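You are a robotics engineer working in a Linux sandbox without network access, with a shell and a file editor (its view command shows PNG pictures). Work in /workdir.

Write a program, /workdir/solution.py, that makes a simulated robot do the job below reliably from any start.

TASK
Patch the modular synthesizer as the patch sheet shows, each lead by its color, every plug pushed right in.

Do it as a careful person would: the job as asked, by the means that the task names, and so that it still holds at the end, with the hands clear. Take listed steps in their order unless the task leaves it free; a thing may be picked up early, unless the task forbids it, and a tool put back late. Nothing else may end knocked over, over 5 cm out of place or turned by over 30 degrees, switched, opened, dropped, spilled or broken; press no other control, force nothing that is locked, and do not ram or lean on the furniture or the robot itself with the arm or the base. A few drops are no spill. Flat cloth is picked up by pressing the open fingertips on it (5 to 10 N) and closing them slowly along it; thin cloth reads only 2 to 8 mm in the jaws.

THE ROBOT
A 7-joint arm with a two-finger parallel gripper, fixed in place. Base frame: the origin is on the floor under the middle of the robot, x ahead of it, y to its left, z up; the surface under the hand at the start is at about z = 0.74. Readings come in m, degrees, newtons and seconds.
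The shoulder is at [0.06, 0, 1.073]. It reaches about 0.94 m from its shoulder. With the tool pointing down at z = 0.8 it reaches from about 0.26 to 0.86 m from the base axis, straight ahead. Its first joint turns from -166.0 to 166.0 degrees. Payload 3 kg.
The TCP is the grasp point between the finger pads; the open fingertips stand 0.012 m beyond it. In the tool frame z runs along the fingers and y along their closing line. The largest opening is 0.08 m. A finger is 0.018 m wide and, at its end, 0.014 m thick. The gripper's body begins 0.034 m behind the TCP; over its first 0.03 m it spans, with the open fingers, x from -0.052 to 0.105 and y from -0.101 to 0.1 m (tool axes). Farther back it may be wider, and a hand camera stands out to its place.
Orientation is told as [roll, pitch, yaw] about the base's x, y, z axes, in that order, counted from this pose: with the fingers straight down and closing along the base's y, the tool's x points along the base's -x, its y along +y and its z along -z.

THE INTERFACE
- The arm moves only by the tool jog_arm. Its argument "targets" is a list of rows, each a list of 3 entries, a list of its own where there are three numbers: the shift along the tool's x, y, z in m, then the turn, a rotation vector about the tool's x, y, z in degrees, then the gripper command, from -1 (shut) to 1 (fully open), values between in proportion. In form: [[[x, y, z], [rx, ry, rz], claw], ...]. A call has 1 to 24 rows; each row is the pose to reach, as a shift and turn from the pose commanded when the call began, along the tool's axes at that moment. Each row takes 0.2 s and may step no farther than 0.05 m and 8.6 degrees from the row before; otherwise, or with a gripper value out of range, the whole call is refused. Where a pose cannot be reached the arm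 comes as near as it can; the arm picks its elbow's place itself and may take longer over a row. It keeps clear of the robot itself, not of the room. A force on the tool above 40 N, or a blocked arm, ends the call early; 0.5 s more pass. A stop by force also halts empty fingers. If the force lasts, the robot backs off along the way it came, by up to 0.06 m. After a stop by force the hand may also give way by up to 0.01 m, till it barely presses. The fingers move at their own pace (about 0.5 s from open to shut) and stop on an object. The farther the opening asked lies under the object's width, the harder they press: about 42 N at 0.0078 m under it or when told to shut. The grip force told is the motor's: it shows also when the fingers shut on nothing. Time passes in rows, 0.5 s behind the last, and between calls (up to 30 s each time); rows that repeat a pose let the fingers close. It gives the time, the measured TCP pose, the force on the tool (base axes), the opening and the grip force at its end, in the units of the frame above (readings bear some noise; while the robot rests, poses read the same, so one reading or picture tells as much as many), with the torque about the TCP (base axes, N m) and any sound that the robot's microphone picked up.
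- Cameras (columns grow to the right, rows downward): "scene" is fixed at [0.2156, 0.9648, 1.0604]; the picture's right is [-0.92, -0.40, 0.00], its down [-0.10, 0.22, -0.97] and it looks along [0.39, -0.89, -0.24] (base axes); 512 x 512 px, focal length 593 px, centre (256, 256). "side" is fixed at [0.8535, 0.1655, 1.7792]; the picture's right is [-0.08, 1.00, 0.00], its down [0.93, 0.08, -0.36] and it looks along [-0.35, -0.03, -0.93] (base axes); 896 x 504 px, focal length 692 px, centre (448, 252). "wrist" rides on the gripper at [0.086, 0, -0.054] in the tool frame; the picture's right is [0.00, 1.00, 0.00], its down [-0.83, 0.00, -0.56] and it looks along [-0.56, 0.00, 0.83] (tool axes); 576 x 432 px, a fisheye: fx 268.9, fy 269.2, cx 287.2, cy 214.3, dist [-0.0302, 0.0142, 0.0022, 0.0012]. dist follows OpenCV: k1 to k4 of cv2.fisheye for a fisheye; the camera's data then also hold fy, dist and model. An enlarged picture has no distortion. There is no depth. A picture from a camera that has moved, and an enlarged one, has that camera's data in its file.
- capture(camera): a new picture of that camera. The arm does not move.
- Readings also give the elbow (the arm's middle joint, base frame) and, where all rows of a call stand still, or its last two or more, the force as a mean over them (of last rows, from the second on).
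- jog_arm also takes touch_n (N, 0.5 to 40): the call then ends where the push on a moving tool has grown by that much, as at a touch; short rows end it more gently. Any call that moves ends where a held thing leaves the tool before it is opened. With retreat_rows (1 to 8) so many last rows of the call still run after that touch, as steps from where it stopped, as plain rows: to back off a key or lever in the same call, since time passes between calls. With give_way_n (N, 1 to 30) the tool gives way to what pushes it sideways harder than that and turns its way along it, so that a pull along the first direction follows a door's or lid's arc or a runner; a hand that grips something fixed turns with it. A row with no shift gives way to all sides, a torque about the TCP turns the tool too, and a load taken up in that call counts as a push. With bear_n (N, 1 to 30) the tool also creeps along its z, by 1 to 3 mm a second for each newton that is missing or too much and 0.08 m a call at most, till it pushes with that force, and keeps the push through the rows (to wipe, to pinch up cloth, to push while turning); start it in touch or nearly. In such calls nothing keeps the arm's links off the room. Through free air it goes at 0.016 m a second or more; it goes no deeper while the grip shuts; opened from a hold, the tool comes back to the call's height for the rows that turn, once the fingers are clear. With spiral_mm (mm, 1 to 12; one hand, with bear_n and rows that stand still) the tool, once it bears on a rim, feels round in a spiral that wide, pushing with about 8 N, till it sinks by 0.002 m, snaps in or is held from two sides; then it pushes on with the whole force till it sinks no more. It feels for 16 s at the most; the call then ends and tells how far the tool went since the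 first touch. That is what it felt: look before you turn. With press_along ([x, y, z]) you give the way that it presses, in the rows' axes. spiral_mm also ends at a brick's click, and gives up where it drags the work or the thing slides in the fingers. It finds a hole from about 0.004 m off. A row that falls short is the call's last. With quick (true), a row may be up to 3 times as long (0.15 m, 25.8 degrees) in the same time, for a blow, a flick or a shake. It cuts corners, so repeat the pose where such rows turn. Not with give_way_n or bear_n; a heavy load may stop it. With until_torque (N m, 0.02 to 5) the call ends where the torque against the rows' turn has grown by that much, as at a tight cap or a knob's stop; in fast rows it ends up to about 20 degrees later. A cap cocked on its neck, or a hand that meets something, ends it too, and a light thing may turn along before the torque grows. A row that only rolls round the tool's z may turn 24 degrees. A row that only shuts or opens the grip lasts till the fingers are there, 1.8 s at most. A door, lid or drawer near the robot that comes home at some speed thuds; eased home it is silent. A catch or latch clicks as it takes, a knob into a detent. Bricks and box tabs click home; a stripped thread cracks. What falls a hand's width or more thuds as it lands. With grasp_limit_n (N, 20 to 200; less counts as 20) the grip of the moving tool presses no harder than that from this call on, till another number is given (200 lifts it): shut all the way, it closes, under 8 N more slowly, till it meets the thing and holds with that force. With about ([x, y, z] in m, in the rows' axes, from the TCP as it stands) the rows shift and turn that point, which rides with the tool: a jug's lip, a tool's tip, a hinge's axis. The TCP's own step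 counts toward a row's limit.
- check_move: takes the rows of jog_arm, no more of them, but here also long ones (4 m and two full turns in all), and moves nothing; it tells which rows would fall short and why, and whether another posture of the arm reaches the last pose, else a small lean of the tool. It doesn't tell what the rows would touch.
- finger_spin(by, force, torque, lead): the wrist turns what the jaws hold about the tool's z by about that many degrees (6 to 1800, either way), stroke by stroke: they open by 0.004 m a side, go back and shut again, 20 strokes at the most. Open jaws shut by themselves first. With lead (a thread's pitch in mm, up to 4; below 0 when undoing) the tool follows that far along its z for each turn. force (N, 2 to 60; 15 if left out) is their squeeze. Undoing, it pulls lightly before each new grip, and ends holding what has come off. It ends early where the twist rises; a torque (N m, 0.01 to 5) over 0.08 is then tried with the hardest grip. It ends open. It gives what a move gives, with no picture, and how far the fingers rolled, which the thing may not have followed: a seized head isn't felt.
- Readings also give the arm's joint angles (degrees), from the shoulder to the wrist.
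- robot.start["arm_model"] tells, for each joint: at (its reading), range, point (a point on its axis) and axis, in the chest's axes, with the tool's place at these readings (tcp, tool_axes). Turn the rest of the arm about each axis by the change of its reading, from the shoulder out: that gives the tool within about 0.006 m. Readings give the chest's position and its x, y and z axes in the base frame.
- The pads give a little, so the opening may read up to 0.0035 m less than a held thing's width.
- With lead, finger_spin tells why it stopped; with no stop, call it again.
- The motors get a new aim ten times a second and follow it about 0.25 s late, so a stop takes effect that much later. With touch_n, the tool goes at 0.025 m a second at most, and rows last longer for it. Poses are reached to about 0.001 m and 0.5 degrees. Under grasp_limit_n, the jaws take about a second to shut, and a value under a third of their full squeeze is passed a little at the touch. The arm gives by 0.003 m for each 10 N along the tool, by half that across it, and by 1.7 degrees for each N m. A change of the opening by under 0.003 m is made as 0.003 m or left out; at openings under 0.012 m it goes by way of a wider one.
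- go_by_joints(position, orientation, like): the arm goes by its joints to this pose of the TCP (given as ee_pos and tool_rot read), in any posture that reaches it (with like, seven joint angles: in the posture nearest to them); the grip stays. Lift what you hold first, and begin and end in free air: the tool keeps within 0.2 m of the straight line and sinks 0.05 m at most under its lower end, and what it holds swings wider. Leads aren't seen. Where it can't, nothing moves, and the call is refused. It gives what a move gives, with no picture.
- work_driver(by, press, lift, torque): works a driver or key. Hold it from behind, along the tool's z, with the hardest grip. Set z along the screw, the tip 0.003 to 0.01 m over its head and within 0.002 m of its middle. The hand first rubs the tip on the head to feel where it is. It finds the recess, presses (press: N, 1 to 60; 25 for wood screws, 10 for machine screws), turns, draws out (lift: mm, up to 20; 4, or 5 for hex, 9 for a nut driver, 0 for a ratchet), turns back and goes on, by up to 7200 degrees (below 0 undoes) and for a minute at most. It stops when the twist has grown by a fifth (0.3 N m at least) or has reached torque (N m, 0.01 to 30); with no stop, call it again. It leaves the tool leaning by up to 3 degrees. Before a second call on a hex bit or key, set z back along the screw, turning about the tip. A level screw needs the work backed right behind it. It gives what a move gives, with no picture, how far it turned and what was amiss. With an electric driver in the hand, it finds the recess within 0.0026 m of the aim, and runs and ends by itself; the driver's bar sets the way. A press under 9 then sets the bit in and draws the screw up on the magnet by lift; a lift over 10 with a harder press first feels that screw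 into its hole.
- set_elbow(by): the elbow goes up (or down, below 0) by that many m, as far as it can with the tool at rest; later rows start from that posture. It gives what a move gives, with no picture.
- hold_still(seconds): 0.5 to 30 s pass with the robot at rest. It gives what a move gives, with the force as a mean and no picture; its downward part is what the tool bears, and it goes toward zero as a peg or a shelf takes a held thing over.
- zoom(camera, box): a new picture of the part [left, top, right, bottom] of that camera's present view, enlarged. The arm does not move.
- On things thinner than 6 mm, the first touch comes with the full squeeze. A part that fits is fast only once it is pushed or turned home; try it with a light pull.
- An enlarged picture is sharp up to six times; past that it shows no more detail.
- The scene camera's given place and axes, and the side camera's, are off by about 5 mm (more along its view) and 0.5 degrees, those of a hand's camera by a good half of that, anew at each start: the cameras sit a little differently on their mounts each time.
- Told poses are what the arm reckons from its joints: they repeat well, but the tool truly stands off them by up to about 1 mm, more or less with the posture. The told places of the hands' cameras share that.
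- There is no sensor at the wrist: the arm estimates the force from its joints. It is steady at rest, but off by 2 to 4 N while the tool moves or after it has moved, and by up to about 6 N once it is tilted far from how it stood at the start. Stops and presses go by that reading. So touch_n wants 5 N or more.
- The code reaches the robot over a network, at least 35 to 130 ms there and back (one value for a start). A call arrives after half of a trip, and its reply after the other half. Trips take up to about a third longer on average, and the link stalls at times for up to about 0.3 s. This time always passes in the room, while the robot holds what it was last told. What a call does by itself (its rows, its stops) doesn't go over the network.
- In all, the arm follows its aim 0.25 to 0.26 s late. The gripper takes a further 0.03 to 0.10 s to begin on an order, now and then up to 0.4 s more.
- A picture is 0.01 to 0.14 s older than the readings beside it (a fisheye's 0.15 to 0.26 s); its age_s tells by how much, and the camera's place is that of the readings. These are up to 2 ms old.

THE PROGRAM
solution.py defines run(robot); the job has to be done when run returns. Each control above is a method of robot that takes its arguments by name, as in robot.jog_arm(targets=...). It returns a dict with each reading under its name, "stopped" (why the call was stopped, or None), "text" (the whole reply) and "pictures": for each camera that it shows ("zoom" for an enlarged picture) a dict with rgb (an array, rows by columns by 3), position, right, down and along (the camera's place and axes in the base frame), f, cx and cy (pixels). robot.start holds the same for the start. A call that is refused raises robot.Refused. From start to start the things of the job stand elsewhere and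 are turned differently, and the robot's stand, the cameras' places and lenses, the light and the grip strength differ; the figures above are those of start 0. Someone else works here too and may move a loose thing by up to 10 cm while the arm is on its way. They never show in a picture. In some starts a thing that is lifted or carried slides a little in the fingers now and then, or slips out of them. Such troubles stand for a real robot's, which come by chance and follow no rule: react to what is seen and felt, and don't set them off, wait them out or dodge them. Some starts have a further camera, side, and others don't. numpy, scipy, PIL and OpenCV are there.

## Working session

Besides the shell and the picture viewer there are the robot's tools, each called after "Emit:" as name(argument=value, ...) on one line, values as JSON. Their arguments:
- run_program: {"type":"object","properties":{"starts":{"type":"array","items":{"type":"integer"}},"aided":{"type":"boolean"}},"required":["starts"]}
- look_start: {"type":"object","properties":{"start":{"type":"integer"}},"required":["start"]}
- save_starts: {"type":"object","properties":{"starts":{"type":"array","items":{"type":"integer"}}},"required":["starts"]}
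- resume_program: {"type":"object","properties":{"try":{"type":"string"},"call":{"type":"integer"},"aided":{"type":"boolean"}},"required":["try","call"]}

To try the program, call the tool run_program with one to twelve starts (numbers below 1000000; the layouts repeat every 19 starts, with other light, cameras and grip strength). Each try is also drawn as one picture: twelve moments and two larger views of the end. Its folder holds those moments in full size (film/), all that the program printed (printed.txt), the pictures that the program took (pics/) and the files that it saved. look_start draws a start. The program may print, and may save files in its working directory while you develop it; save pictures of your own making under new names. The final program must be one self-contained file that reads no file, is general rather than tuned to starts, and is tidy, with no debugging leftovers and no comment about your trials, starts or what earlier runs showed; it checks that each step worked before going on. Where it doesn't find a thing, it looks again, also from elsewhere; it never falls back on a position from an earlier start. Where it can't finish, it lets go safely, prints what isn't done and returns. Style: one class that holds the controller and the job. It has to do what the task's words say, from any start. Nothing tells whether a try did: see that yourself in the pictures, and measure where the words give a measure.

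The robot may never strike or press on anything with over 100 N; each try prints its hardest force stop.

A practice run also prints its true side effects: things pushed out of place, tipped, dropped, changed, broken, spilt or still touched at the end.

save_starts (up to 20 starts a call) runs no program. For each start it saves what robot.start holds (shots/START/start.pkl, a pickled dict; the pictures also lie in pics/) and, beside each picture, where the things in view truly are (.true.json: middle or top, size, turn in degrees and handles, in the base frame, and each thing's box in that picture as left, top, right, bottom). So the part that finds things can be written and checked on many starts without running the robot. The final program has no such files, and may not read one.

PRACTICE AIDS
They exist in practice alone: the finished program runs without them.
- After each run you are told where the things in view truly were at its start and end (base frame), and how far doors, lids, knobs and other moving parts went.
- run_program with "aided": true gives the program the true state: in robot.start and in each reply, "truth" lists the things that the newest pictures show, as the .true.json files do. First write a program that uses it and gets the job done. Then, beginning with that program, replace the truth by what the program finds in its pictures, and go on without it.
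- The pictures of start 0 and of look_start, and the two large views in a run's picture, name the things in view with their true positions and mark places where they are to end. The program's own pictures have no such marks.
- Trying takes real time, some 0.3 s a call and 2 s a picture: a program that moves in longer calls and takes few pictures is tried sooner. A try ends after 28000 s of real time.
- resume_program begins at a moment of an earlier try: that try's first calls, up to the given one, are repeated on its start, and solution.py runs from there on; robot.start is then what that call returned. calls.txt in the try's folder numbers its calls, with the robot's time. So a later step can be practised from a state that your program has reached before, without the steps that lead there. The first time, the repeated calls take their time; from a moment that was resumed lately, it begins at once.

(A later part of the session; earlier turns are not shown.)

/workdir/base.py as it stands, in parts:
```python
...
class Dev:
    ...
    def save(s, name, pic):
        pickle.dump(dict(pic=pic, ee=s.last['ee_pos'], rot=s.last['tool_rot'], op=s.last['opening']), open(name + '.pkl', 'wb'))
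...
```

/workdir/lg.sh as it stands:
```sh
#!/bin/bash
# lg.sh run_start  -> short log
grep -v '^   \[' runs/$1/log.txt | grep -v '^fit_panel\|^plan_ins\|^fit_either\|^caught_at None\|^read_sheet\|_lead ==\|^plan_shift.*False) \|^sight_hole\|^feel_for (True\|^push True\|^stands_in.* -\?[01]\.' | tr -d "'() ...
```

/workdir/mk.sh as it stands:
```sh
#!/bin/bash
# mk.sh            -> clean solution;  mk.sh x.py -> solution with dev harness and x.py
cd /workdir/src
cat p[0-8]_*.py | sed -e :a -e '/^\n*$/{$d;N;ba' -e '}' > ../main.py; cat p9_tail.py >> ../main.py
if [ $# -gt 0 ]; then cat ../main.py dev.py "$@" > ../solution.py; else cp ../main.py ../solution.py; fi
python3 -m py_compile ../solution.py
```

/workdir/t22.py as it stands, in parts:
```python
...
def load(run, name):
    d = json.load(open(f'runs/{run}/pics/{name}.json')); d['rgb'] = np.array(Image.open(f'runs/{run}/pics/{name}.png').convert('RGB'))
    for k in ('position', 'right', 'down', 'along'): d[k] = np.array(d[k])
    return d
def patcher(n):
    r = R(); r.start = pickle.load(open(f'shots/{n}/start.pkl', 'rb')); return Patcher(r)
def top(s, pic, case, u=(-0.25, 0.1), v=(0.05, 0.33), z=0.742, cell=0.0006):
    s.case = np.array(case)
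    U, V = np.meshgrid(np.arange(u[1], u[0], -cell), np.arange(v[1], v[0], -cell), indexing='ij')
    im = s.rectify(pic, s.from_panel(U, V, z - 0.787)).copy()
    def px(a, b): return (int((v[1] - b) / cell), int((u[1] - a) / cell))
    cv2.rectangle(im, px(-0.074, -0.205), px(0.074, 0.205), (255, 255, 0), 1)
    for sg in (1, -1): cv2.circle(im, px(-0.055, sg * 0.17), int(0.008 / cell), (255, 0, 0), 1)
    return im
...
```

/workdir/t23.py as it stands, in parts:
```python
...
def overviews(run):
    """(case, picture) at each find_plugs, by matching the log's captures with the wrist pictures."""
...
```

View /workdir/runs/026_start11/film.png

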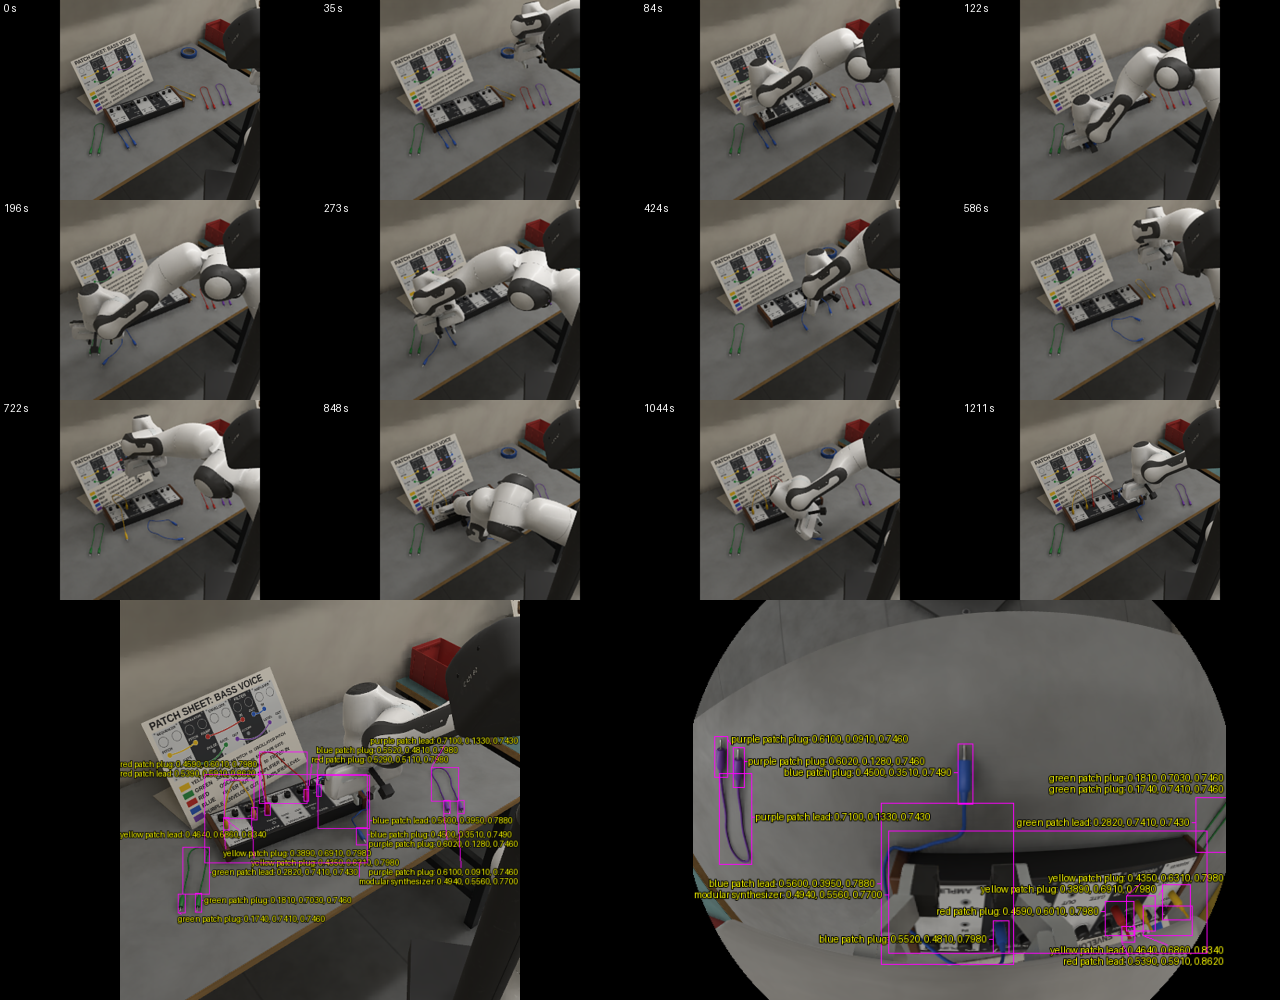

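```bash
cd /workdir; cat t22.py t23.py montage.py; ./lg.sh 026_start17 170 | head -60
```

```text
import sys, json, numpy as np, cv2
from PIL import Image
sys.path.insert(0, '.')
import pickle
from main import Patcher
class R: pass
def load(run, name):
    d = json.load(open(f'runs/{run}/pics/{name}.json')); d['rgb'] = np.array(Image.open(f'runs/{run}/pics/{name}.png').convert('RGB'))
    for k in ('position', 'right', 'down', 'along'): d[k] = np.array(d[k])
    return d
def patcher(n):
    r = R(); r.start = pickle.load(open(f'shots/{n}/start.pkl', 'rb')); return Patcher(r)
def top(s, pic, case, u=(-0.25, 0.1), v=(0.05, 0.33), z=0.742, cell=0.0006):
    s.case = np.array(case)
    U, V = np.meshgrid(np.arange(u[1], u[0], -cell), np.arange(v[1], v[0], -cell), indexing='ij')
    im = s.rectify(pic, s.from_panel(U, V, z - 0.787)).copy()
    def px(a, b): return (int((v[1] - b) / cell), int((u[1] - a) / cell))
    cv2.rectangle(im, px(-0.074, -0.205), px(0.074, 0.205), (255, 255, 0), 1)
    for sg in (1, -1): cv2.circle(im, px(-0.055, sg * 0.17), int(0.008 / cell), (255, 0, 0), 1)
    return im
if __name__ == '__main__':
    s = patcher(12)
    a = top(s, load('023_start12', '050_wrist'), [0.4172, 0.4227, 0.787, 0.6611])
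    b = top(s, load('023_start12', '094_wrist'), [0.4413, 0.3979, 0.787, 0.6924])
    s = patcher(11)
    import os
    print([f for f in sorted(os.listdir('runs/023_start11/pics')) if f.endswith('wrist.png')][:20])
    Image.fromarray(np.hstack([a, b])).save('view/a.png')
from t22 import *
import re, os
def overviews(run):
    """(case, picture) at each find_plugs, by matching the log's captures with the wrist pictures."""
    names = sorted([f[:-4] for f in os.listdir(f'runs/{run}/pics') if f.endswith('wrist.png')], key=lambda f: int(f.split('_')[0]))[1:]
    out, k, case, last = [], 0, None, None
    for line in open(f'runs/{run}/log.txt'):
        if line.rstrip().endswith('] capture'): last = names[k]; k += 1
        m = re.match(r'fit_panel \((\d+), \[[^]]*\], (\[[^]]*\])', line)
        if m and int(m.group(1)) >= 3: case = eval(m.group(2))
        if line.startswith('find_plugs'): out.append((case, last, line))
    return out
if __name__ == '__main__':
    rows = []
    for n, idx in ((11, (0, 1, 2, 3, 4)), (17, (0, 1, 2, 3, 4))):
        s = patcher(n); run = f'023_start{n}'; o = overviews(run)
        rows.append(np.hstack([top(s, load(run, o[i][1]), o[i][0], u=(-0.22, 0.0), v=(0.04, 0.26)) for i in idx]))
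    Image.fromarray(np.vstack(rows)).save('view/a.png')
import sys, pickle
from PIL import Image
import numpy as np
def load(f):
    if f.endswith('.pkl'): return Image.fromarray(pickle.load(open(f,'rb'))['pic']['rgb'])
    return Image.open(f).convert('RGB')
out=sys.argv[1]; n=int(sys.argv[2]); sc=float(sys.argv[3]); ims=[load(f) for f in sys.argv[4:]]
ims=[i.resize((int(i.size[0]*sc),int(i.size[1]*sc)),Image.LANCZOS) for i in ims]
w=max(i.size[0] for i in ims); h=max(i.size[1] for i in ims)
M=Image.new('RGB',(w*n,h*((len(ims)+n-1)//n)))
for i,im in enumerate(ims): M.paste(im,((i%n)*w,(i//n)*h))
M.save(out)
find_case [0.4157 0.5616 0.787 0.883] 
find_plugs blue [[-155 190 -41] hd-4 tl0 cr0.00 [-157 152 -41] hd-4 tl0 cr0.00] 
caught_at [-0.076 0.166 -0.041] 0.199 
move_case [1.0 0.0463] 
find_case [0.4535 0.536 0.787 0.9262] 
find_plugs blue [[-150 244 -41] hd-6 tl0 cr0.00 [-154 206 -41] hd-6 tl0 cr0.00] 
caught_at [-0.028 0.201 -0.041] 0.098 
plan_shift [-150 244 -41] hd-6 tl0 -> [-128 407 -41] hd-0 tl0 [0.02 0.16 0.06] True 
take blue [0 0 -6] [-149 244 -41] hd-6 tl0 
begin_lead TROUBLE the lead did not come along
find_plugs blue [[-154 206 -41] hd-6 tl0 cr0.00 [-191 244 -40] hd35 tl3 cr0.00] 
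caught_at [-0.053 0.201 -0.041] 0.046 
move_case [1.0 0.035] 
find_case [0.4859 0.5211 0.787 0.9528] 
find_plugs blue [[-155 245 -41] hd-10 tl0 cr0.00 [-191 284 -40] hd34 tl4 cr0.00] 
take blue [0 37 -10] [-155 245 -41] hd-10 tl0 
sight_tip [-0.6 -0.4 -1.4] T 1 
put_aside  
begin_lead TROUBLE the plug did not find its jack
cable_piece [-114 20 -41] hd32 tl0 
caught_at [-0.076 0.041 -0.041] 0.059 
stir  
find_plugs blue [[-186 10 -33] hd-6 tl23 cr0.45 [-182 -14 -40] hd92 tl-1 cr0.00] 
take blue [0 39 92] [-183 -14 -41] hd92 tl0 
sight_tip [-0.0 0.2 -0.5] T 0 
put_aside  
begin_lead TROUBLE the plug did not find its jack
find_plugs blue [[-183 2 -40] hd30 tl1 cr0.00 [-174 -104 -41] hd36 tl1 cr0.00] 
take blue [0 31 36] [-174 -104 -41] hd35 tl0 
sight_tip [0.0 0.5 -1.1] T 1 
put_aside  
begin_lead TROUBLE the plug did not find its jack
cable_piece [-141 -88 -41] hd-84 tl0 
plan_shift [-141 -88 -41] hd-84 tl0 -> [-203 -146 -41] hd0 tl0 False True 
take TROUBLE the fingers did not get it
stir TROUBLE the fingers did not get it
GAVE UP
END 501.4 cpu 25.54614511
```

```bash
cd /workdir; ./lg.sh 026_start12 170 | head -40; echo; ./lg.sh 026_start13 170 | head -60
```

```text
find_case [0.4172 0.4229 0.787 0.6612] 
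find_plugs blue [[-164 114 -40] hd23 tl0 cr0.00 [-179 149 -40] hd23 tl0 cr0.00] 
caught_at [-0.076 0.168 -0.041] 0.152 
move_case [1.0 0.035] 
find_case [0.4415 0.3984 0.787 0.6923] 
find_plugs blue [[-164 152 -41] hd21 tl0 cr0.00 [-178 188 -40] hd21 tl0 cr0.00] 
caught_at [-0.048 0.199 -0.041] 0.057 
plan_shift [-164 152 -41] hd21 tl0 -> [-133 355 -41] hd0 tl0 [0.03 0.2 0.04] True 
take blue [0 0 21] [-165 153 -41] hd21 tl0 
begin_lead TROUBLE the lead did not come along
find_plugs blue [[-163 155 -37] hd41 tl12 cr0.00 [-178 188 -40] hd22 tl0 cr0.00] 
caught_at [-0.029 0.21 -0.041] 0.06 
move_case [1.0 0.035] 
find_case [0.4654 0.3744 0.787 0.7214] 
find_plugs blue [[-160 196 -37] hd44 tl11 cr0.01 [-175 227 -40] hd20 tl0 cr0.01] 
take blue [0 38 20] [-175 227 -41] hd20 tl0 
sight_tip [0.8 -1.0 -1.2] T 1 
find_plugs blue [[-106 -173 -25] hd2 tl44 cr0.00] 
take blue [0 -6 2] [-106 -174 -25] hd2 tl44 
sight_tip [0.2 -0.7 -1.0] T 0 
move_case [-1.0 0.06] 
find_case [0.4322 0.4228 0.787 0.6728] 
put_case_back  
find_plugs yellow [[-10 -273 -40] hd-8 tl0 cr0.00 [-17 -309 -41] hd-10 tl0 cr0.00] 
take yellow [0 38 -10] [-17 -309 -41] hd-10 tl0 
sight_tip [0.8 -1.0 -0.7] T 1 
find_plugs yellow [[-136 186 -32] hd-16 tl26 cr0.00] 
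take yellow [0 12 -16] [-135 186 -32] hd-16 tl26 
sight_tip [1.1 -0.7 -0.6] T 1 
find_plugs red [[22 -359 -41] hd-4 tl0 cr0.21 [20 -397 -40] hd-5 tl1 cr0.21] 
plan_shift [20 -397 -40] hd-5 tl1 -> [-60 -354 -41] hd0 tl0 False True 
take red [0 -1 -5] [20 -397 -41] hd-4 tl0 
find_plugs red [[-58 -354 -41] hd-7 tl1 cr0.00 [-43 -312 -41] hd-12 tl0 cr0.00] 
take red [0 44 -7] [-57 -353 -41] hd-7 tl0 
sight_tip [0.8 -1.0 -0.3] T 1 
find_plugs red [[-127 -76 -30] hd28 tl30 cr0.00] 
take red [0 8 28] [-127 -76 -30] hd28 tl30 
sight_tip [0.4 -0.3 -0.6] T 1 
find_plugs green [[-69 374 -40] hd34 tl0 cr0.00 [-90 405 -40] hd34 tl0 cr0.00] 
plan_shift [-69 374 -40] hd34 tl0 -> [-117 335 -41] hd0 tl0 False True 

find_case [0.3437 0.4278 0.787 0.8834] 
find_plugs yellow [[-150 -175 -41] hd15 tl0 cr0.00 [-160 -139 -41] hd15 tl0 cr0.00] 
caught_at [-0.076 -0.138 -0.041] 0.196 
plan_shift [-150 -175 -41] hd15 tl0 -> [-244 -344 -41] hd-0 tl0 [-0.13 -0.16 0.07] True 
take yellow [0 0 15] [-150 -176 -41] hd15 tl0 
begin_lead TROUBLE the lead did not come along
find_plugs yellow [[-157 -140 -40] hd16 tl0 cr0.00 [-180 -174 -39] hd7 tl6 cr0.02] 
caught_at [-0.076 -0.143 -0.041] 0.135 
move_case [-1.0 0.06] 
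find_case [0.3026 0.4733 0.787 0.8201] 
find_plugs yellow [[-157 -208 -41] hd16 tl0 cr0.18 [-177 -240 -39] hd16 tl5 cr0.03] 
caught_at [-0.052 -0.201 -0.041] 0.107 
plan_shift [-157 -208 -41] hd16 tl0 -> [-144 -402 -41] hd0 tl0 [0.01 -0.19 0.05] True 
take yellow [0 0 16] [-157 -209 -41] hd16 tl0 
begin_lead TROUBLE the lead did not come along
cable_piece [-104 -179 -41] hd5 tl0 
caught_at [-0.046 -0.207 -0.041] 0.099 
stir  
find_plugs yellow [[-150 -215 -40] hd23 tl4 cr0.18 [-162 -244 -40] hd12 tl2 cr0.26] 
caught_at [-0.047 -0.199 -0.041] 0.103 
move_case [-1.0 0.035] 
find_case [0.2781 0.495 0.787 0.7547] 
find_plugs yellow [[-148 -254 -40] hd25 tl4 cr0.19 [-158 -283 -40] hd14 tl2 cr0.27] 
plan_shift [-148 -254 -40] hd25 tl4 -> [-199 -220 -41] hd-0 tl0 False True 
take TROUBLE something was under the fingers
begin_lead TROUBLE something was under the fingers
find_plugs yellow [[-148 -254 -40] hd25 tl3 cr0.19 [-159 -284 -40] hd15 tl1 cr0.24] 
plan_shift [-159 -284 -40] hd15 tl1 -> [-196 -330 -41] hd-0 tl0 False True 
take TROUBLE something was under the fingers
begin_lead TROUBLE something was under the fingers
cable_piece [-26 -237 -41] hd44 tl0 
caught_at [-0.05 -0.207 -0.041] 0.068 
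stir  
move_case [1.0 0.06] 
find_case [0.3231 0.4569 0.787 0.8175] 
move_case [1.0 0.0327] 
find_case [0.3501 0.437 0.787 0.8466] 
put_case_back  cpu5
find_plugs red [[-197 -300 -41] hd13 tl0 cr0.00 [-206 -263 -41] hd13 tl0 cr0.00] 
take red [0 44 13] [-197 -300 -41] hd13 tl0 
sight_tip [0.3 0.5 -0.8] T 1 
find_plugs red [[-134 -132 -33] hd42 tl23 cr0.09] 
plan_shift [-134 -132 -33] hd42 tl23 -> [-146 -57 -31] hd-0 tl27 high True 
take red [-8 17 37] [-134 -132 -33] hd42 tl23 
find_plugs red [[-153 -54 -33] hd-11 tl23 cr0.00] 
take red [0 15 -11] [-154 -55 -33] hd-11 tl23 
sight_tip [0.8 0.5 -0.9] T 0 
find_plugs blue [[-203 257 -40] hd3 tl1 cr0.00 [-204 295 -41] hd3 tl1 cr0.00] 
take blue [0 44 3] [-202 257 -41] hd3 tl0 
sight_tip [0.5 0.7 -0.2] T 1 
find_plugs blue [[-144 -85 -32] hd-2 tl27 cr0.00] 
take blue [0 18 -2] [-144 -85 -32] hd-2 tl27 
sight_tip [0.3 0.7 -0.4] T 1 
unfold False 
unfold False 
unfold False 
unfold False 
unfold False 
unfold False 
find_plugs yellow [[-178 -143 -40] hd14 tl2 cr0.48] 
```

```bash
cd /workdir; sed -n '/def carry/,/^    def [a-z]*_*[a-z]*(self.*):$/p' src/p1_arm.py | head -5; cat src/p1_arm.py; for n in 11 12 13 17; do echo == $n; grep -B7 'did not come along' runs/026_start$n/log.txt | cut -c1-170 | sed 's/ q\[[^]]*\]//'; done
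```

```text
    def carry(self, poses, course, gently=False):
        """Takes the held plug through planned poses; gently, it goes slowly and gives up at a light pull."""
        unloaded = np.array(self.state["wrist_force"])
        for pose, joints in zip(poses, course):
            self.trail.append((self.pose, self.joints))
    # ------------------------------------------------------------------ arm postures

    def forward(self, joints):
        """Tool position and axes, and each joint's point and axis, for rows of joint angles."""
        turn = np.tile(np.eye(3), (len(joints), 1, 1))
        shift = np.zeros((len(joints), 3))
        points, axes = [], []
        for point, axis, angle in zip(self.joint_points, self.joint_axes, (joints - self.joint_zero).T):
            points.append(turn @ point + shift)
            axes.append(turn @ axis)
            skew = np.cross(np.eye(3), axis)
            angle = angle[:, None, None]
            turn = turn @ (np.eye(3) + np.sin(angle) * skew + (1 - np.cos(angle)) * (skew @ skew))
            shift = points[-1] - turn @ point
        return turn @ self.tool_zero[0] + shift, turn @ self.tool_zero[1], np.stack(points, 1), np.stack(axes, 1)

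    def tool_pose(self, joints):
        position, axes, _, _ = self.forward(joints[None])
        return position[0], axes[0]

    def joint_room(self, joints):
        return np.minimum(joints - self.joint_range[:, 0], self.joint_range[:, 1] - joints)

    def inverse(self, joints, pose, rounds):
        """Postures near the given ones that reach a pose, and how far each is from its limits."""
        for _ in range(rounds):
            position, axes, points, lines = self.forward(joints)
            spin = Rotation.from_matrix(pose[1] @ axes.transpose(0, 2, 1)).as_rotvec()
            error = np.c_[pose[0] - position, 0.3 * spin]
            if np.abs(error).max() < 1e-4:
                break
            jacobian = np.concatenate([np.cross(lines, position[:, None] - points), 0.3 * lines], 2)
            weighted = jacobian * np.clip(self.joint_room(joints) / 0.6, 0.05, 1)[..., None]
            gram = jacobian.transpose(0, 2, 1) @ weighted + 5e-5 * np.eye(6)
            step = (weighted @ np.linalg.solve(gram, error[..., None]))[..., 0]
            step /= np.maximum(1, np.abs(step).max(1, keepdims=True) / 0.5)
            joints = np.clip(joints + step, *self.joint_range.T)
        reached = np.linalg.norm(error, axis=1) < 0.002
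        return joints, np.where(reached, np.minimum(self.joint_room(joints).min(1), self.arm_room(joints)), -1)

    def arm_room(self, joints):
        """How well the arm keeps off its own mast and column and off the table; 0 is too near."""
        position, _, points, _ = self.forward(joints)
        shoulder, elbow, wrist, flange = (points[:, k] for k in (0, 3, 4, 6))
        links = np.stack([(shoulder + elbow) / 2, elbow, 0.7 * elbow + 0.3 * wrist, 0.3 * elbow + 0.7 * wrist], 1)
        hand = np.stack([wrist, flange, position], 1)
        mast = np.linalg.norm(np.concatenate([links, hand], 1)[..., :2] - self.MAST, axis=2).min(1)
        column = np.linalg.norm(hand[..., :2] - shoulder[:, None, :2], axis=2).min(1)
        return 6 * np.min([mast - 0.12, column - 0.15, elbow[:, 2] - 0.97, wrist[:, 2] - self.TABLE_Z - 0.11], 0)

    def plan(self, poses, from_here=False):
        """Joint angles for a run of poses, and their least room; None where the arm cannot do it."""
        joints = self.joints[None] if from_here else np.r_[[self.joints], self.seeds]
        course, room, last = [], np.inf, self.pose if from_here else None
        for pose in poses:
            for part in self.between(last, pose, 0.06, 0.3) if last else [pose]:
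                joints, free = self.inverse(joints, part, 8 if last else 30)
                room = np.minimum(room, free)
                keep = room > 0.03
                for barred in self.barred:
                    keep &= np.abs(joints - barred).max(1) > 0.3
                if not keep.any():
                    return None, 0.0
                joints, room, course = joints[keep], room[keep], [rows[keep] for rows in course]
            course.append(joints)
            last = pose
        twist = np.maximum(np.abs(course)[..., 2].max(0) - 1.2, 0)
        change = np.linalg.norm(course[0] - self.joints, axis=1)
        best = np.argmax(np.minimum(room, 0.35) - 0.04 * change - 0.4 * twist)
        return [rows[best] for rows in course], room[best]

    # ------------------------------------------------------------------ moving

    @property
    def joints(self):
        return np.radians(self.state["joint angles"])

    @property
    def pose(self):
        turn = Rotation.from_euler("xyz", self.state["tool_rot"], degrees=True).as_matrix()
        return np.array(self.state["ee_pos"]), turn @ self.TOOL_DOWN

    def follow(self, poses, **options):
        """Moves through poses that lie near one another; tells whether the move ran to its end."""
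        position, axes = self.pose
        claw = float(np.clip(self.opening / 0.04 - 1, -1, 1))
        rows = [[((p - position) @ axes).tolist(), Rotation.from_matrix(axes.T @ r).as_rotvec(True).tolist(), claw]
                for p, r in poses]
        self.state = self.robot.jog_arm(targets=rows, **options)
        return not self.state["stopped"]

    def jog(self, position=None, axes=None, step=0.03, rest=0, **options):
        """Moves in a straight line; tells whether the move ran to its end."""
        here = self.pose
        goal = (here[0] if position is None else position, here[1] if axes is None else axes)
        poses = self.between(here, goal, step, 0.13) + [goal] * rest
        if not self.follow(poses[:24], **options):
            return False
        return len(poses) <= 24 or self.jog(*goal, step=step, rest=min(rest, 2), **options)

    def set_opening(self, opening):
        self.opening = opening
        self.jog(rest=2)

    def swing(self, pose, joints):
        """One move by joints."""
        angles = Rotation.from_matrix(pose[1] @ self.TOOL_DOWN).as_euler("xyz", degrees=True)
        self.state = self.robot.go_by_joints(position=pose[0].tolist(), orientation=angles.tolist(),
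                                             like=np.degrees(joints).tolist())
        if self.state["stopped"] or np.linalg.norm(self.pose[0] - pose[0]) > 0.01:
            raise self.Trouble(f"a move fell short: {self.state['stopped']}")

    def way_is_clear(self, postures):
        """Whether moves by joints through these postures keep off the things and the robot."""
        way = np.concatenate([np.linspace(a, b, 2 + int(15 * np.abs(b - a).max()))
                              for a, b in zip(postures, postures[1:])])
        position, axes, points, _ = self.forward(way)
        from_ends = np.linalg.norm(position[:, None, :2] - position[[0, -1], :2], axis=2)

        def keeps(room, enough, growth):
            """Less than enough room will do only near an end of the way that has as little."""
            at_ends = np.minimum(0.7 * room[[0, -1]], room[[0, -1]] - 0.01)
            return np.all(room > np.minimum((at_ends + growth * from_ends).min(1), enough))

        return bool(keeps(self.arm_room(way) + 0.1, 0, 0) and keeps(position[:, 2] - self.TABLE_Z, 0.1, 0.3)
                    and points[:, 4:, 2].max() < 1.42 and self.clearance(points[:, 4:]).min() > 0.06
                    and keeps(self.hand_clearance(position, axes, loops=True), 0.05, 0.3))

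    def raised(self, joints, height):
        """The posture that has the tool above its place, at that height over the table if it can."""
        position, axes = self.tool_pose(joints)
        if position[2] > self.TABLE_Z + height - 0.01:
            return joints
        return self.inverse(joints[None], (np.r_[position[:2], self.TABLE_Z + height], axes), 15)[0][0]

    def ways_to(self, joints, plain):
        """Runs of postures from the present one to another: plain ones if wanted, then random detours."""
        bearing = np.arctan2(*(self.pose[0] + self.tool_pose(joints)[0])[1::-1])
        home = np.array([bearing, -0.1, 0, 2.3, 0, 0.95, (self.joints[6] + joints[6]) / 2])
        limits = (self.joint_range + (0.15, -0.15)).T
        detours = [[np.clip(home + self.random.normal(0, spread, 7), *limits)] for spread in np.linspace(0, 0.7, 30)]
        for via, parts, height in itertools.product([[]] * plain + detours, (1, 3), (0.0, 0.18, 0.26, 0.34)):
            corners = [self.joints, *via, joints]
            stops = [stop for pair in zip(corners, corners[1:]) for stop in np.linspace(*pair, parts + 1)[:-1]]
            yield [self.joints, *(self.raised(stop, height) for stop in stops + [joints]), joints]

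    def travel(self, pose, joints):
        """Takes the empty hand to a pose and posture, over the things that are in the way."""
        for plain in (True, False, False):
            stops = next(filter(self.way_is_clear, self.ways_to(joints, plain)), None)
            if stops:
                with contextlib.suppress(self.robot.Refused):
                    for first, last in zip(stops, stops[1:]):
                        parts = int(np.ceil(np.abs(last - first).max() / 1.3 - 0.01))
                        for part in np.linspace(first, last, parts + 1)[1:]:
                            self.swing(pose if np.allclose(part, joints) else self.tool_pose(part), part)
                    return
            if not self.unfold() and not stops:
                break
        self.barred.append(joints)
        raise self.Trouble("there was no clear way for the arm")

    def unfold(self):
        """Takes the hand up and away from the robot if the arm is cramped; tells whether it did."""
        position, axes = self.pose
        goal = position + 0.06 * (self.UP + self.unit(position * (1, 1, 0)))
        cramped = self.joint_room(self.joints)[3] < 0.25 or self.arm_room(self.joints[None])[0] < 0.03
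        return bool(cramped and self.hand_clearance(goal, axes) > 0.01 and self.jog(goal))

    def glide(self, pose, joints):
        """One short move by joints or, where that is refused, in a straight line."""
        try:
            self.swing(pose, joints)
        except self.robot.Refused:
            if not self.jog(*pose) or np.linalg.norm(self.pose[0] - pose[0]) > 0.01:
                raise self.Trouble("the arm could not follow the way") from None

    def carry(self, poses, course, gently=False):
        """Takes the held plug through planned poses; gently, it goes slowly and gives up at a light pull."""
        unloaded = np.array(self.state["wrist_force"])
        for pose, joints in zip(poses, course):
            self.trail.append((self.pose, self.joints))
            if gently:
                self.jog(*pose, touch_n=12)
                if "force" in (self.state["stopped"] or "") or np.linalg.norm(self.state["wrist_force"] - unloaded) > 6.5:
                    raise self.Snag("the lead did not come along")
            if np.linalg.norm(self.pose[0] - pose[0]) > 0.005 or np.abs(self.joints - joints).max() > 0.1:
                self.glide(pose, joints)
            if self.state["opening"] < 0.001:
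                raise self.Trouble("the lead slipped out of the fingers")
            if np.linalg.norm(self.state["wrist_force"]) > 18:
                raise self.Snag("the lead caught on something")

== 11
   [146] zoom
   [147] jog t177.3 p[0.1324, 0.6616, 0.7535] r[0.4, -0.5, 10.4] F[0.6, 1.3, -0.3] op0.0112 
take ('blue', [0, 0, -29], '[-196, 353, -41] hd-29 tl0', 'err[1.2, 1.1, 0.0] T0') 
   [148] jog t178.0 p[0.132, 0.6613, 0.7653] r[0.4, -0.4, 10.4] F[1.4, 0.7, 1.1] op0.0112 
   [149] jog t180.0 p[0.1323, 0.6278, 0.7733] r[0.0, -0.5, 10.4] F[3.0, 3.4, 1.5] op0.0112 
   [150] jog t181.9 p[0.1318, 0.5949, 0.7827] r[0.0, -0.5, 10.4] F[4.5, 3.4, -2.0] op0.0112 
   [151] jog t183.8 p[0.1304, 0.5635, 0.7918] r[0.0, -0.5, 10.3] F[7.5, 3.9, -0.7] op0.0112 
begin_lead TROUBLE the lead did not come along
== 12
   [105] zoom
   [106] jog t124.8 p[0.2174, 0.4108, 0.7536] r[0.1, -0.6, 60.8] F[0.2, -0.2, 0.5] op0.0107 
take ('blue', [0, 0, 21], '[-165, 153, -41] hd21 tl0', 'err[0.3, -0.3, 0.0] T0') 
   [107] jog t125.6 p[0.2182, 0.4112, 0.7661] r[0.0, -0.4, 60.8] F[0.9, 1.8, -0.9] op0.0107 
   [108] jog t127.5 p[0.199, 0.4398, 0.7699] r[0.0, -0.4, 60.8] F[0.1, -0.9, 0.0] op0.0107 
   [109] jog t129.5 p[0.1833, 0.4692, 0.7763] r[-0.1, -0.2, 61.1] F[2.9, -0.6, -2.5] op0.0107 
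   [110] jog t131.5 p[0.1666, 0.499, 0.781] r[-0.2, -0.5, 60.8] F[6.9, -1.8, -3.8] op0.0107 
begin_lead TROUBLE the lead did not come along
== 13
   [68] jog t76.1 p[0.3823, 0.2024, 0.7537] r[-0.2, -0.3, 65.7] F[1.1, -0.3, 0.0] op0.023 
   [69] zoom
   [70] jog t77.7 p[0.3823, 0.2025, 0.7537] r[-0.2, -0.3, 65.7] F[1.1, -0.3, 0.0] op0.0109 
take ('yellow', [0, 0, 15], '[-150, -176, -41] hd15 tl0', 'err[-0.3, -0.2, 0.0] T0') 
   [71] jog t78.5 p[0.3821, 0.2031, 0.7651] r[-0.1, -0.3, 65.7] F[3.2, 3.9, -2.9] op0.0109 
   [72] jog t80.6 p[0.3891, 0.1712, 0.7751] r[-0.1, -0.4, 65.9] F[2.6, 7.2, -3.6] op0.0109 
   [73] jog t82.8 p[0.3942, 0.1336, 0.7839] r[0.0, -0.4, 66.0] F[1.9, 10.7, -3.7] op0.0109 
begin_lead TROUBLE the lead did not come along
--
   [151] jog t188.8 p[0.3479, 0.2168, 0.756] r[-0.3, -0.3, 63.6] F[0.6, -0.2, 2.0] op0.023 stopped in row 10: the force on the tool chang
   [152] zoom
   [153] jog t190.1 p[0.348, 0.2166, 0.7559] r[-0.3, -0.3, 63.6] F[0.1, 0.6, 2.3] op0.023 stopped in row 2: the force on the tool changed
   [154] jog t191.5 p[0.3484, 0.2164, 0.7556] r[-0.4, -0.2, 63.6] F[1.1, -0.2, 3.2] op0.0106 
take ('yellow', [0, 0, 16], '[-157, -209, -41] hd16 tl0', 'err[0.2, -0.5, 0.0] T0') 
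   [155] jog t192.3 p[0.3487, 0.217, 0.7652] r[-0.2, -0.3, 63.6] F[1.9, 2.5, -1.3] op0.0106 
   [156] jog t194.4 p[0.3677, 0.2028, 0.7704] r[0.0, -0.5, 64.1] F[0.9, 2.6, -1.8] op0.0106 stopped in row 2: the force on the tool chang
begin_lead TROUBLE the lead did not come along
== 17
take ('blue', [0, 0, -6], '[-149, 244, -41] hd-6 tl0', 'err[-0.7, 0.5, 0.0] T0') 
   [107] jog t132.7 p[0.1669, 0.5632, 0.7657] r[-0.2, 0.0, 47.1] F[-1.2, 1.2, 1.0] op0.0109 
   [108] jog t134.6 p[0.1456, 0.5857, 0.7741] r[0.2, -0.3, 46.5] F[0.3, -1.8, 0.3] op0.0109 
   [109] jog t136.6 p[0.1206, 0.6087, 0.7834] r[0.1, -0.3, 47.0] F[2.2, -0.5, 0.0] op0.0109 
   [110] jog t138.6 p[0.0983, 0.6322, 0.7917] r[0.0, -0.2, 46.8] F[2.9, -0.8, 0.3] op0.0109 
   [111] jog t140.7 p[0.0727, 0.654, 0.7999] r[-0.3, -0.1, 46.6] F[3.5, -1.7, -0.8] op0.0109 
   [112] jog t142.7 p[0.0504, 0.677, 0.8091] r[-0.1, -0.3, 46.7] F[5.0, -2.4, -1.2] op0.0109 
begin_lead TROUBLE the lead did not come along
```

```bash
cd /workdir; ./mk.sh x0.py; cat > t24.py <<'E'
from t23 import *
rows = []
for n, idx, sg in ((11, (0, 1, 2, 3, 4), 1), (12, (0, 1, 2, 3, 3), 1), (17, (0, 1, 2, 3, 4), 1), (13, (0, 1, 2, 3, 4), -1)):
    s = patcher(n); run = f'026_start{n}'; o = overviews(run)
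    v = (0.08, 0.33) if sg > 0 else (-0.33, -0.08)
    rows.append(np.hstack([top(s, load(run, o[i][1]), o[i][0], u=(-0.21, 0.05), v=v, cell=0.0009) for i in idx]))
Image.fromarray(np.vstack(rows)).save('view/a.png')
E
python3 t24.py
```

```text
(no output)
```

View /workdir/view/a.png

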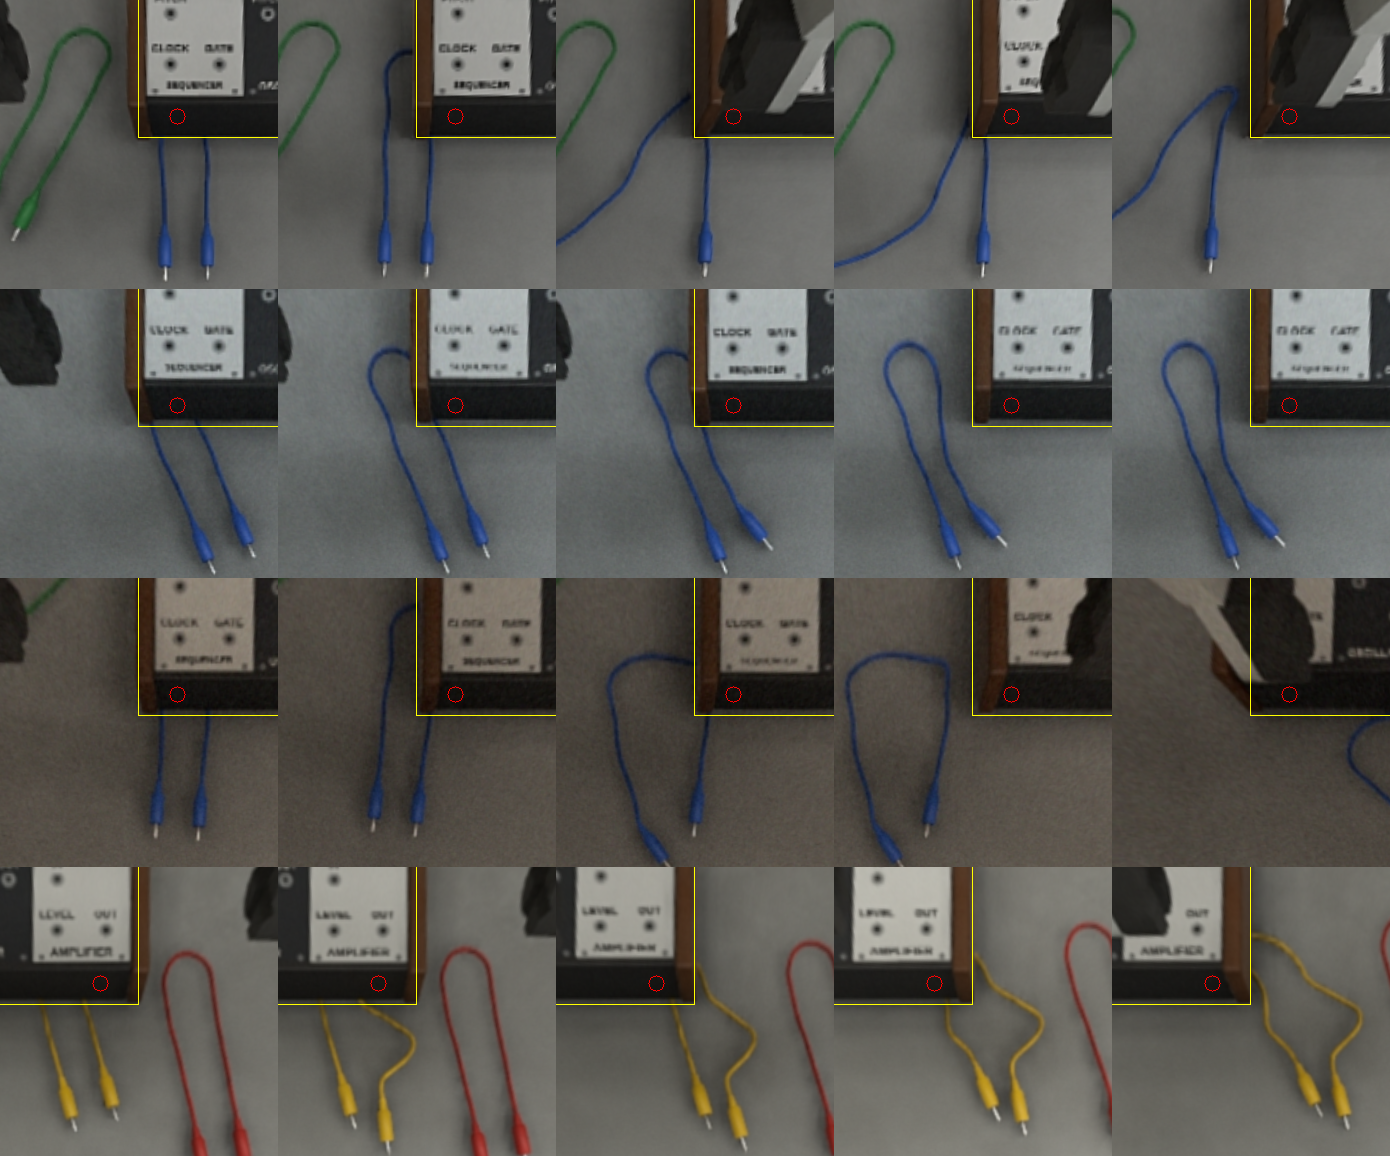

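```bash
cd /workdir; ./lg.sh 026_start15 170 | grep -A60 -m1 'purple' | grep -v '^unfold' | head -60; ./lg.sh 026_start14 170 | grep -B6 -A4 TROUBLE; ./lg.sh 026_start8 170 | head -16
```

```text
find_plugs purple [[-110 -467 -40] hd105 tl-1 cr0.38 [-135 -468 -41] hd78 tl-1 cr0.36] 
plan_shift [-135 -468 -41] hd78 tl-1 -> [-224 -387 -41] hd-0 tl0 False True 
take TROUBLE something was under the fingers
begin_lead TROUBLE something was under the fingers
find_plugs purple [[-110 -466 -40] hd104 tl-6 cr0.38 [-135 -467 -41] hd78 tl-0 cr0.36] 
plan_shift [-110 -466 -40] hd104 tl-6 -> [-204 -363 -41] hd-0 tl0 False True 
take TROUBLE something was under the fingers
begin_lead TROUBLE something was under the fingers
cable_piece [-148 -353 -41] hd-75 tl0 
plan_shift [-148 -353 -41] hd-75 tl0 -> [-187 -259 -41] hd-0 tl0 False True 
take None [0 0 -75] [-148 -353 -41] hd-75 tl0  
stir  
find_plugs purple [[-91 -313 -41] hd136 tl-0 cr0.64] 
plan_shift [-91 -313 -41] hd136 tl-0 -> [-154 -301 -41] hd-0 tl0 False True 
take TROUBLE something was under the fingers
begin_lead TROUBLE something was under the fingers
find_plugs purple [[-78 -300 -40] hd156 tl-5 cr0.64 [-91 -313 -41] hd137 tl-0 cr0.64] 
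plan_shift [-78 -300 -40] hd156 tl-5 -> [-154 -301 -41] hd-0 tl0 False True 
take TROUBLE something was under the fingers
begin_lead TROUBLE something was under the fingers
cable_piece [-176 -235 -41] hd-45 tl0 
plan_shift [-176 -235 -41] hd-45 tl0 -> [-254 -174 -41] hd-0 tl0 False True 
take None [0 0 -45] [-176 -235 -41] hd-45 tl0  
stir  
find_plugs purple [[-153 -221 -35] hd146 tl-4 cr0.18] 
plan_shift [-153 -221 -35] hd146 tl-4 -> [-210 -239 -41] hd-0 tl0 False True 
take purple [0 4 146] [-153 -221 -35] hd146 tl-2 
find_plugs purple [[-212 -241 -41] hd10 tl0 cr0.00 [-152 -311 -15] hd143 tl61 cr0.02] 
take purple [0 37 10] [-212 -241 -41] hd10 tl0 
sight_tip [0.8 1.1 -0.9] T 1 
find_plugs purple [[-129 -50 -33] hd31 tl26 cr0.00] 
take purple [0 12 31] [-129 -50 -32] hd30 tl26 
sight_tip [0.5 0.9 -1.2] T 2 
END 1151.7 cpu 42.387285798
take blue [0 35 -27] [-162 -34 -37] hd-27 tl-14 
find_plugs blue [[-158 -188 -40] hd1 tl-2 cr0.00] 
plan_shift [-158 -188 -40] hd1 tl-2 -> [-159 -94 -41] hd-0 tl0 False True 
unfold True 
unfold True 
unfold True 
take TROUBLE there was no clear way for the arm
finish_lead TROUBLE there was no clear way for the arm
find_plugs blue [[-158 -187 -40] hd1 tl-2 cr0.00] 
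plan_shift [-158 -187 -40] hd1 tl-2 -> [-159 -94 -41] hd-0 tl0 high True 
take blue [9 22 4] [-157 -188 -41] hd0 tl0 
find_plugs blue [[-161 -97 -40] hd-8 tl0 cr0.00] 
find_case [0.3742 0.4754 0.787 0.8435] 
find_plugs yellow [[-159 -201 -41] hd11 tl1 cr0.00 [-167 -164 -41] hd11 tl1 cr0.00] 
caught_at [-0.076 -0.165 -0.041] 0.181 
move_case [-1.0 0.0494] 
find_case [0.345 0.5139 0.787 0.8089] 
find_plugs yellow [[-155 -253 -41] hd13 tl1 cr0.00 [-164 -216 -41] hd13 tl1 cr0.00] 
caught_at [-0.023 -0.203 -0.041] 0.094 
plan_shift [-155 -253 -41] hd13 tl1 -> [-149 -461 -41] hd0 tl0 [0.03 -0.17 0.06] True 
take yellow [0 -1 13] [-156 -254 -41] hd13 tl0 
find_plugs yellow [[-150 -462 -39] hd4 tl5 cr0.00 [-183 -263 -40] hd-6 tl1 cr0.00] 
take yellow [0 33 4] [-150 -462 -39] hd4 tl5 
sight_tip [-0.0 0.5 -0.1] T 1 
find_plugs yellow [[-141 118 -41] hd54 tl0 cr0.00] 
plan_shift [-141 118 -41] hd54 tl0 -> [-144 99 -31] hd-0 tl27 high True 
take yellow [-8 0 54] [-141 118 -41] hd55 tl0 
find_plugs yellow [[-140 107 -40] hd49 tl5 cr0.00] 
```

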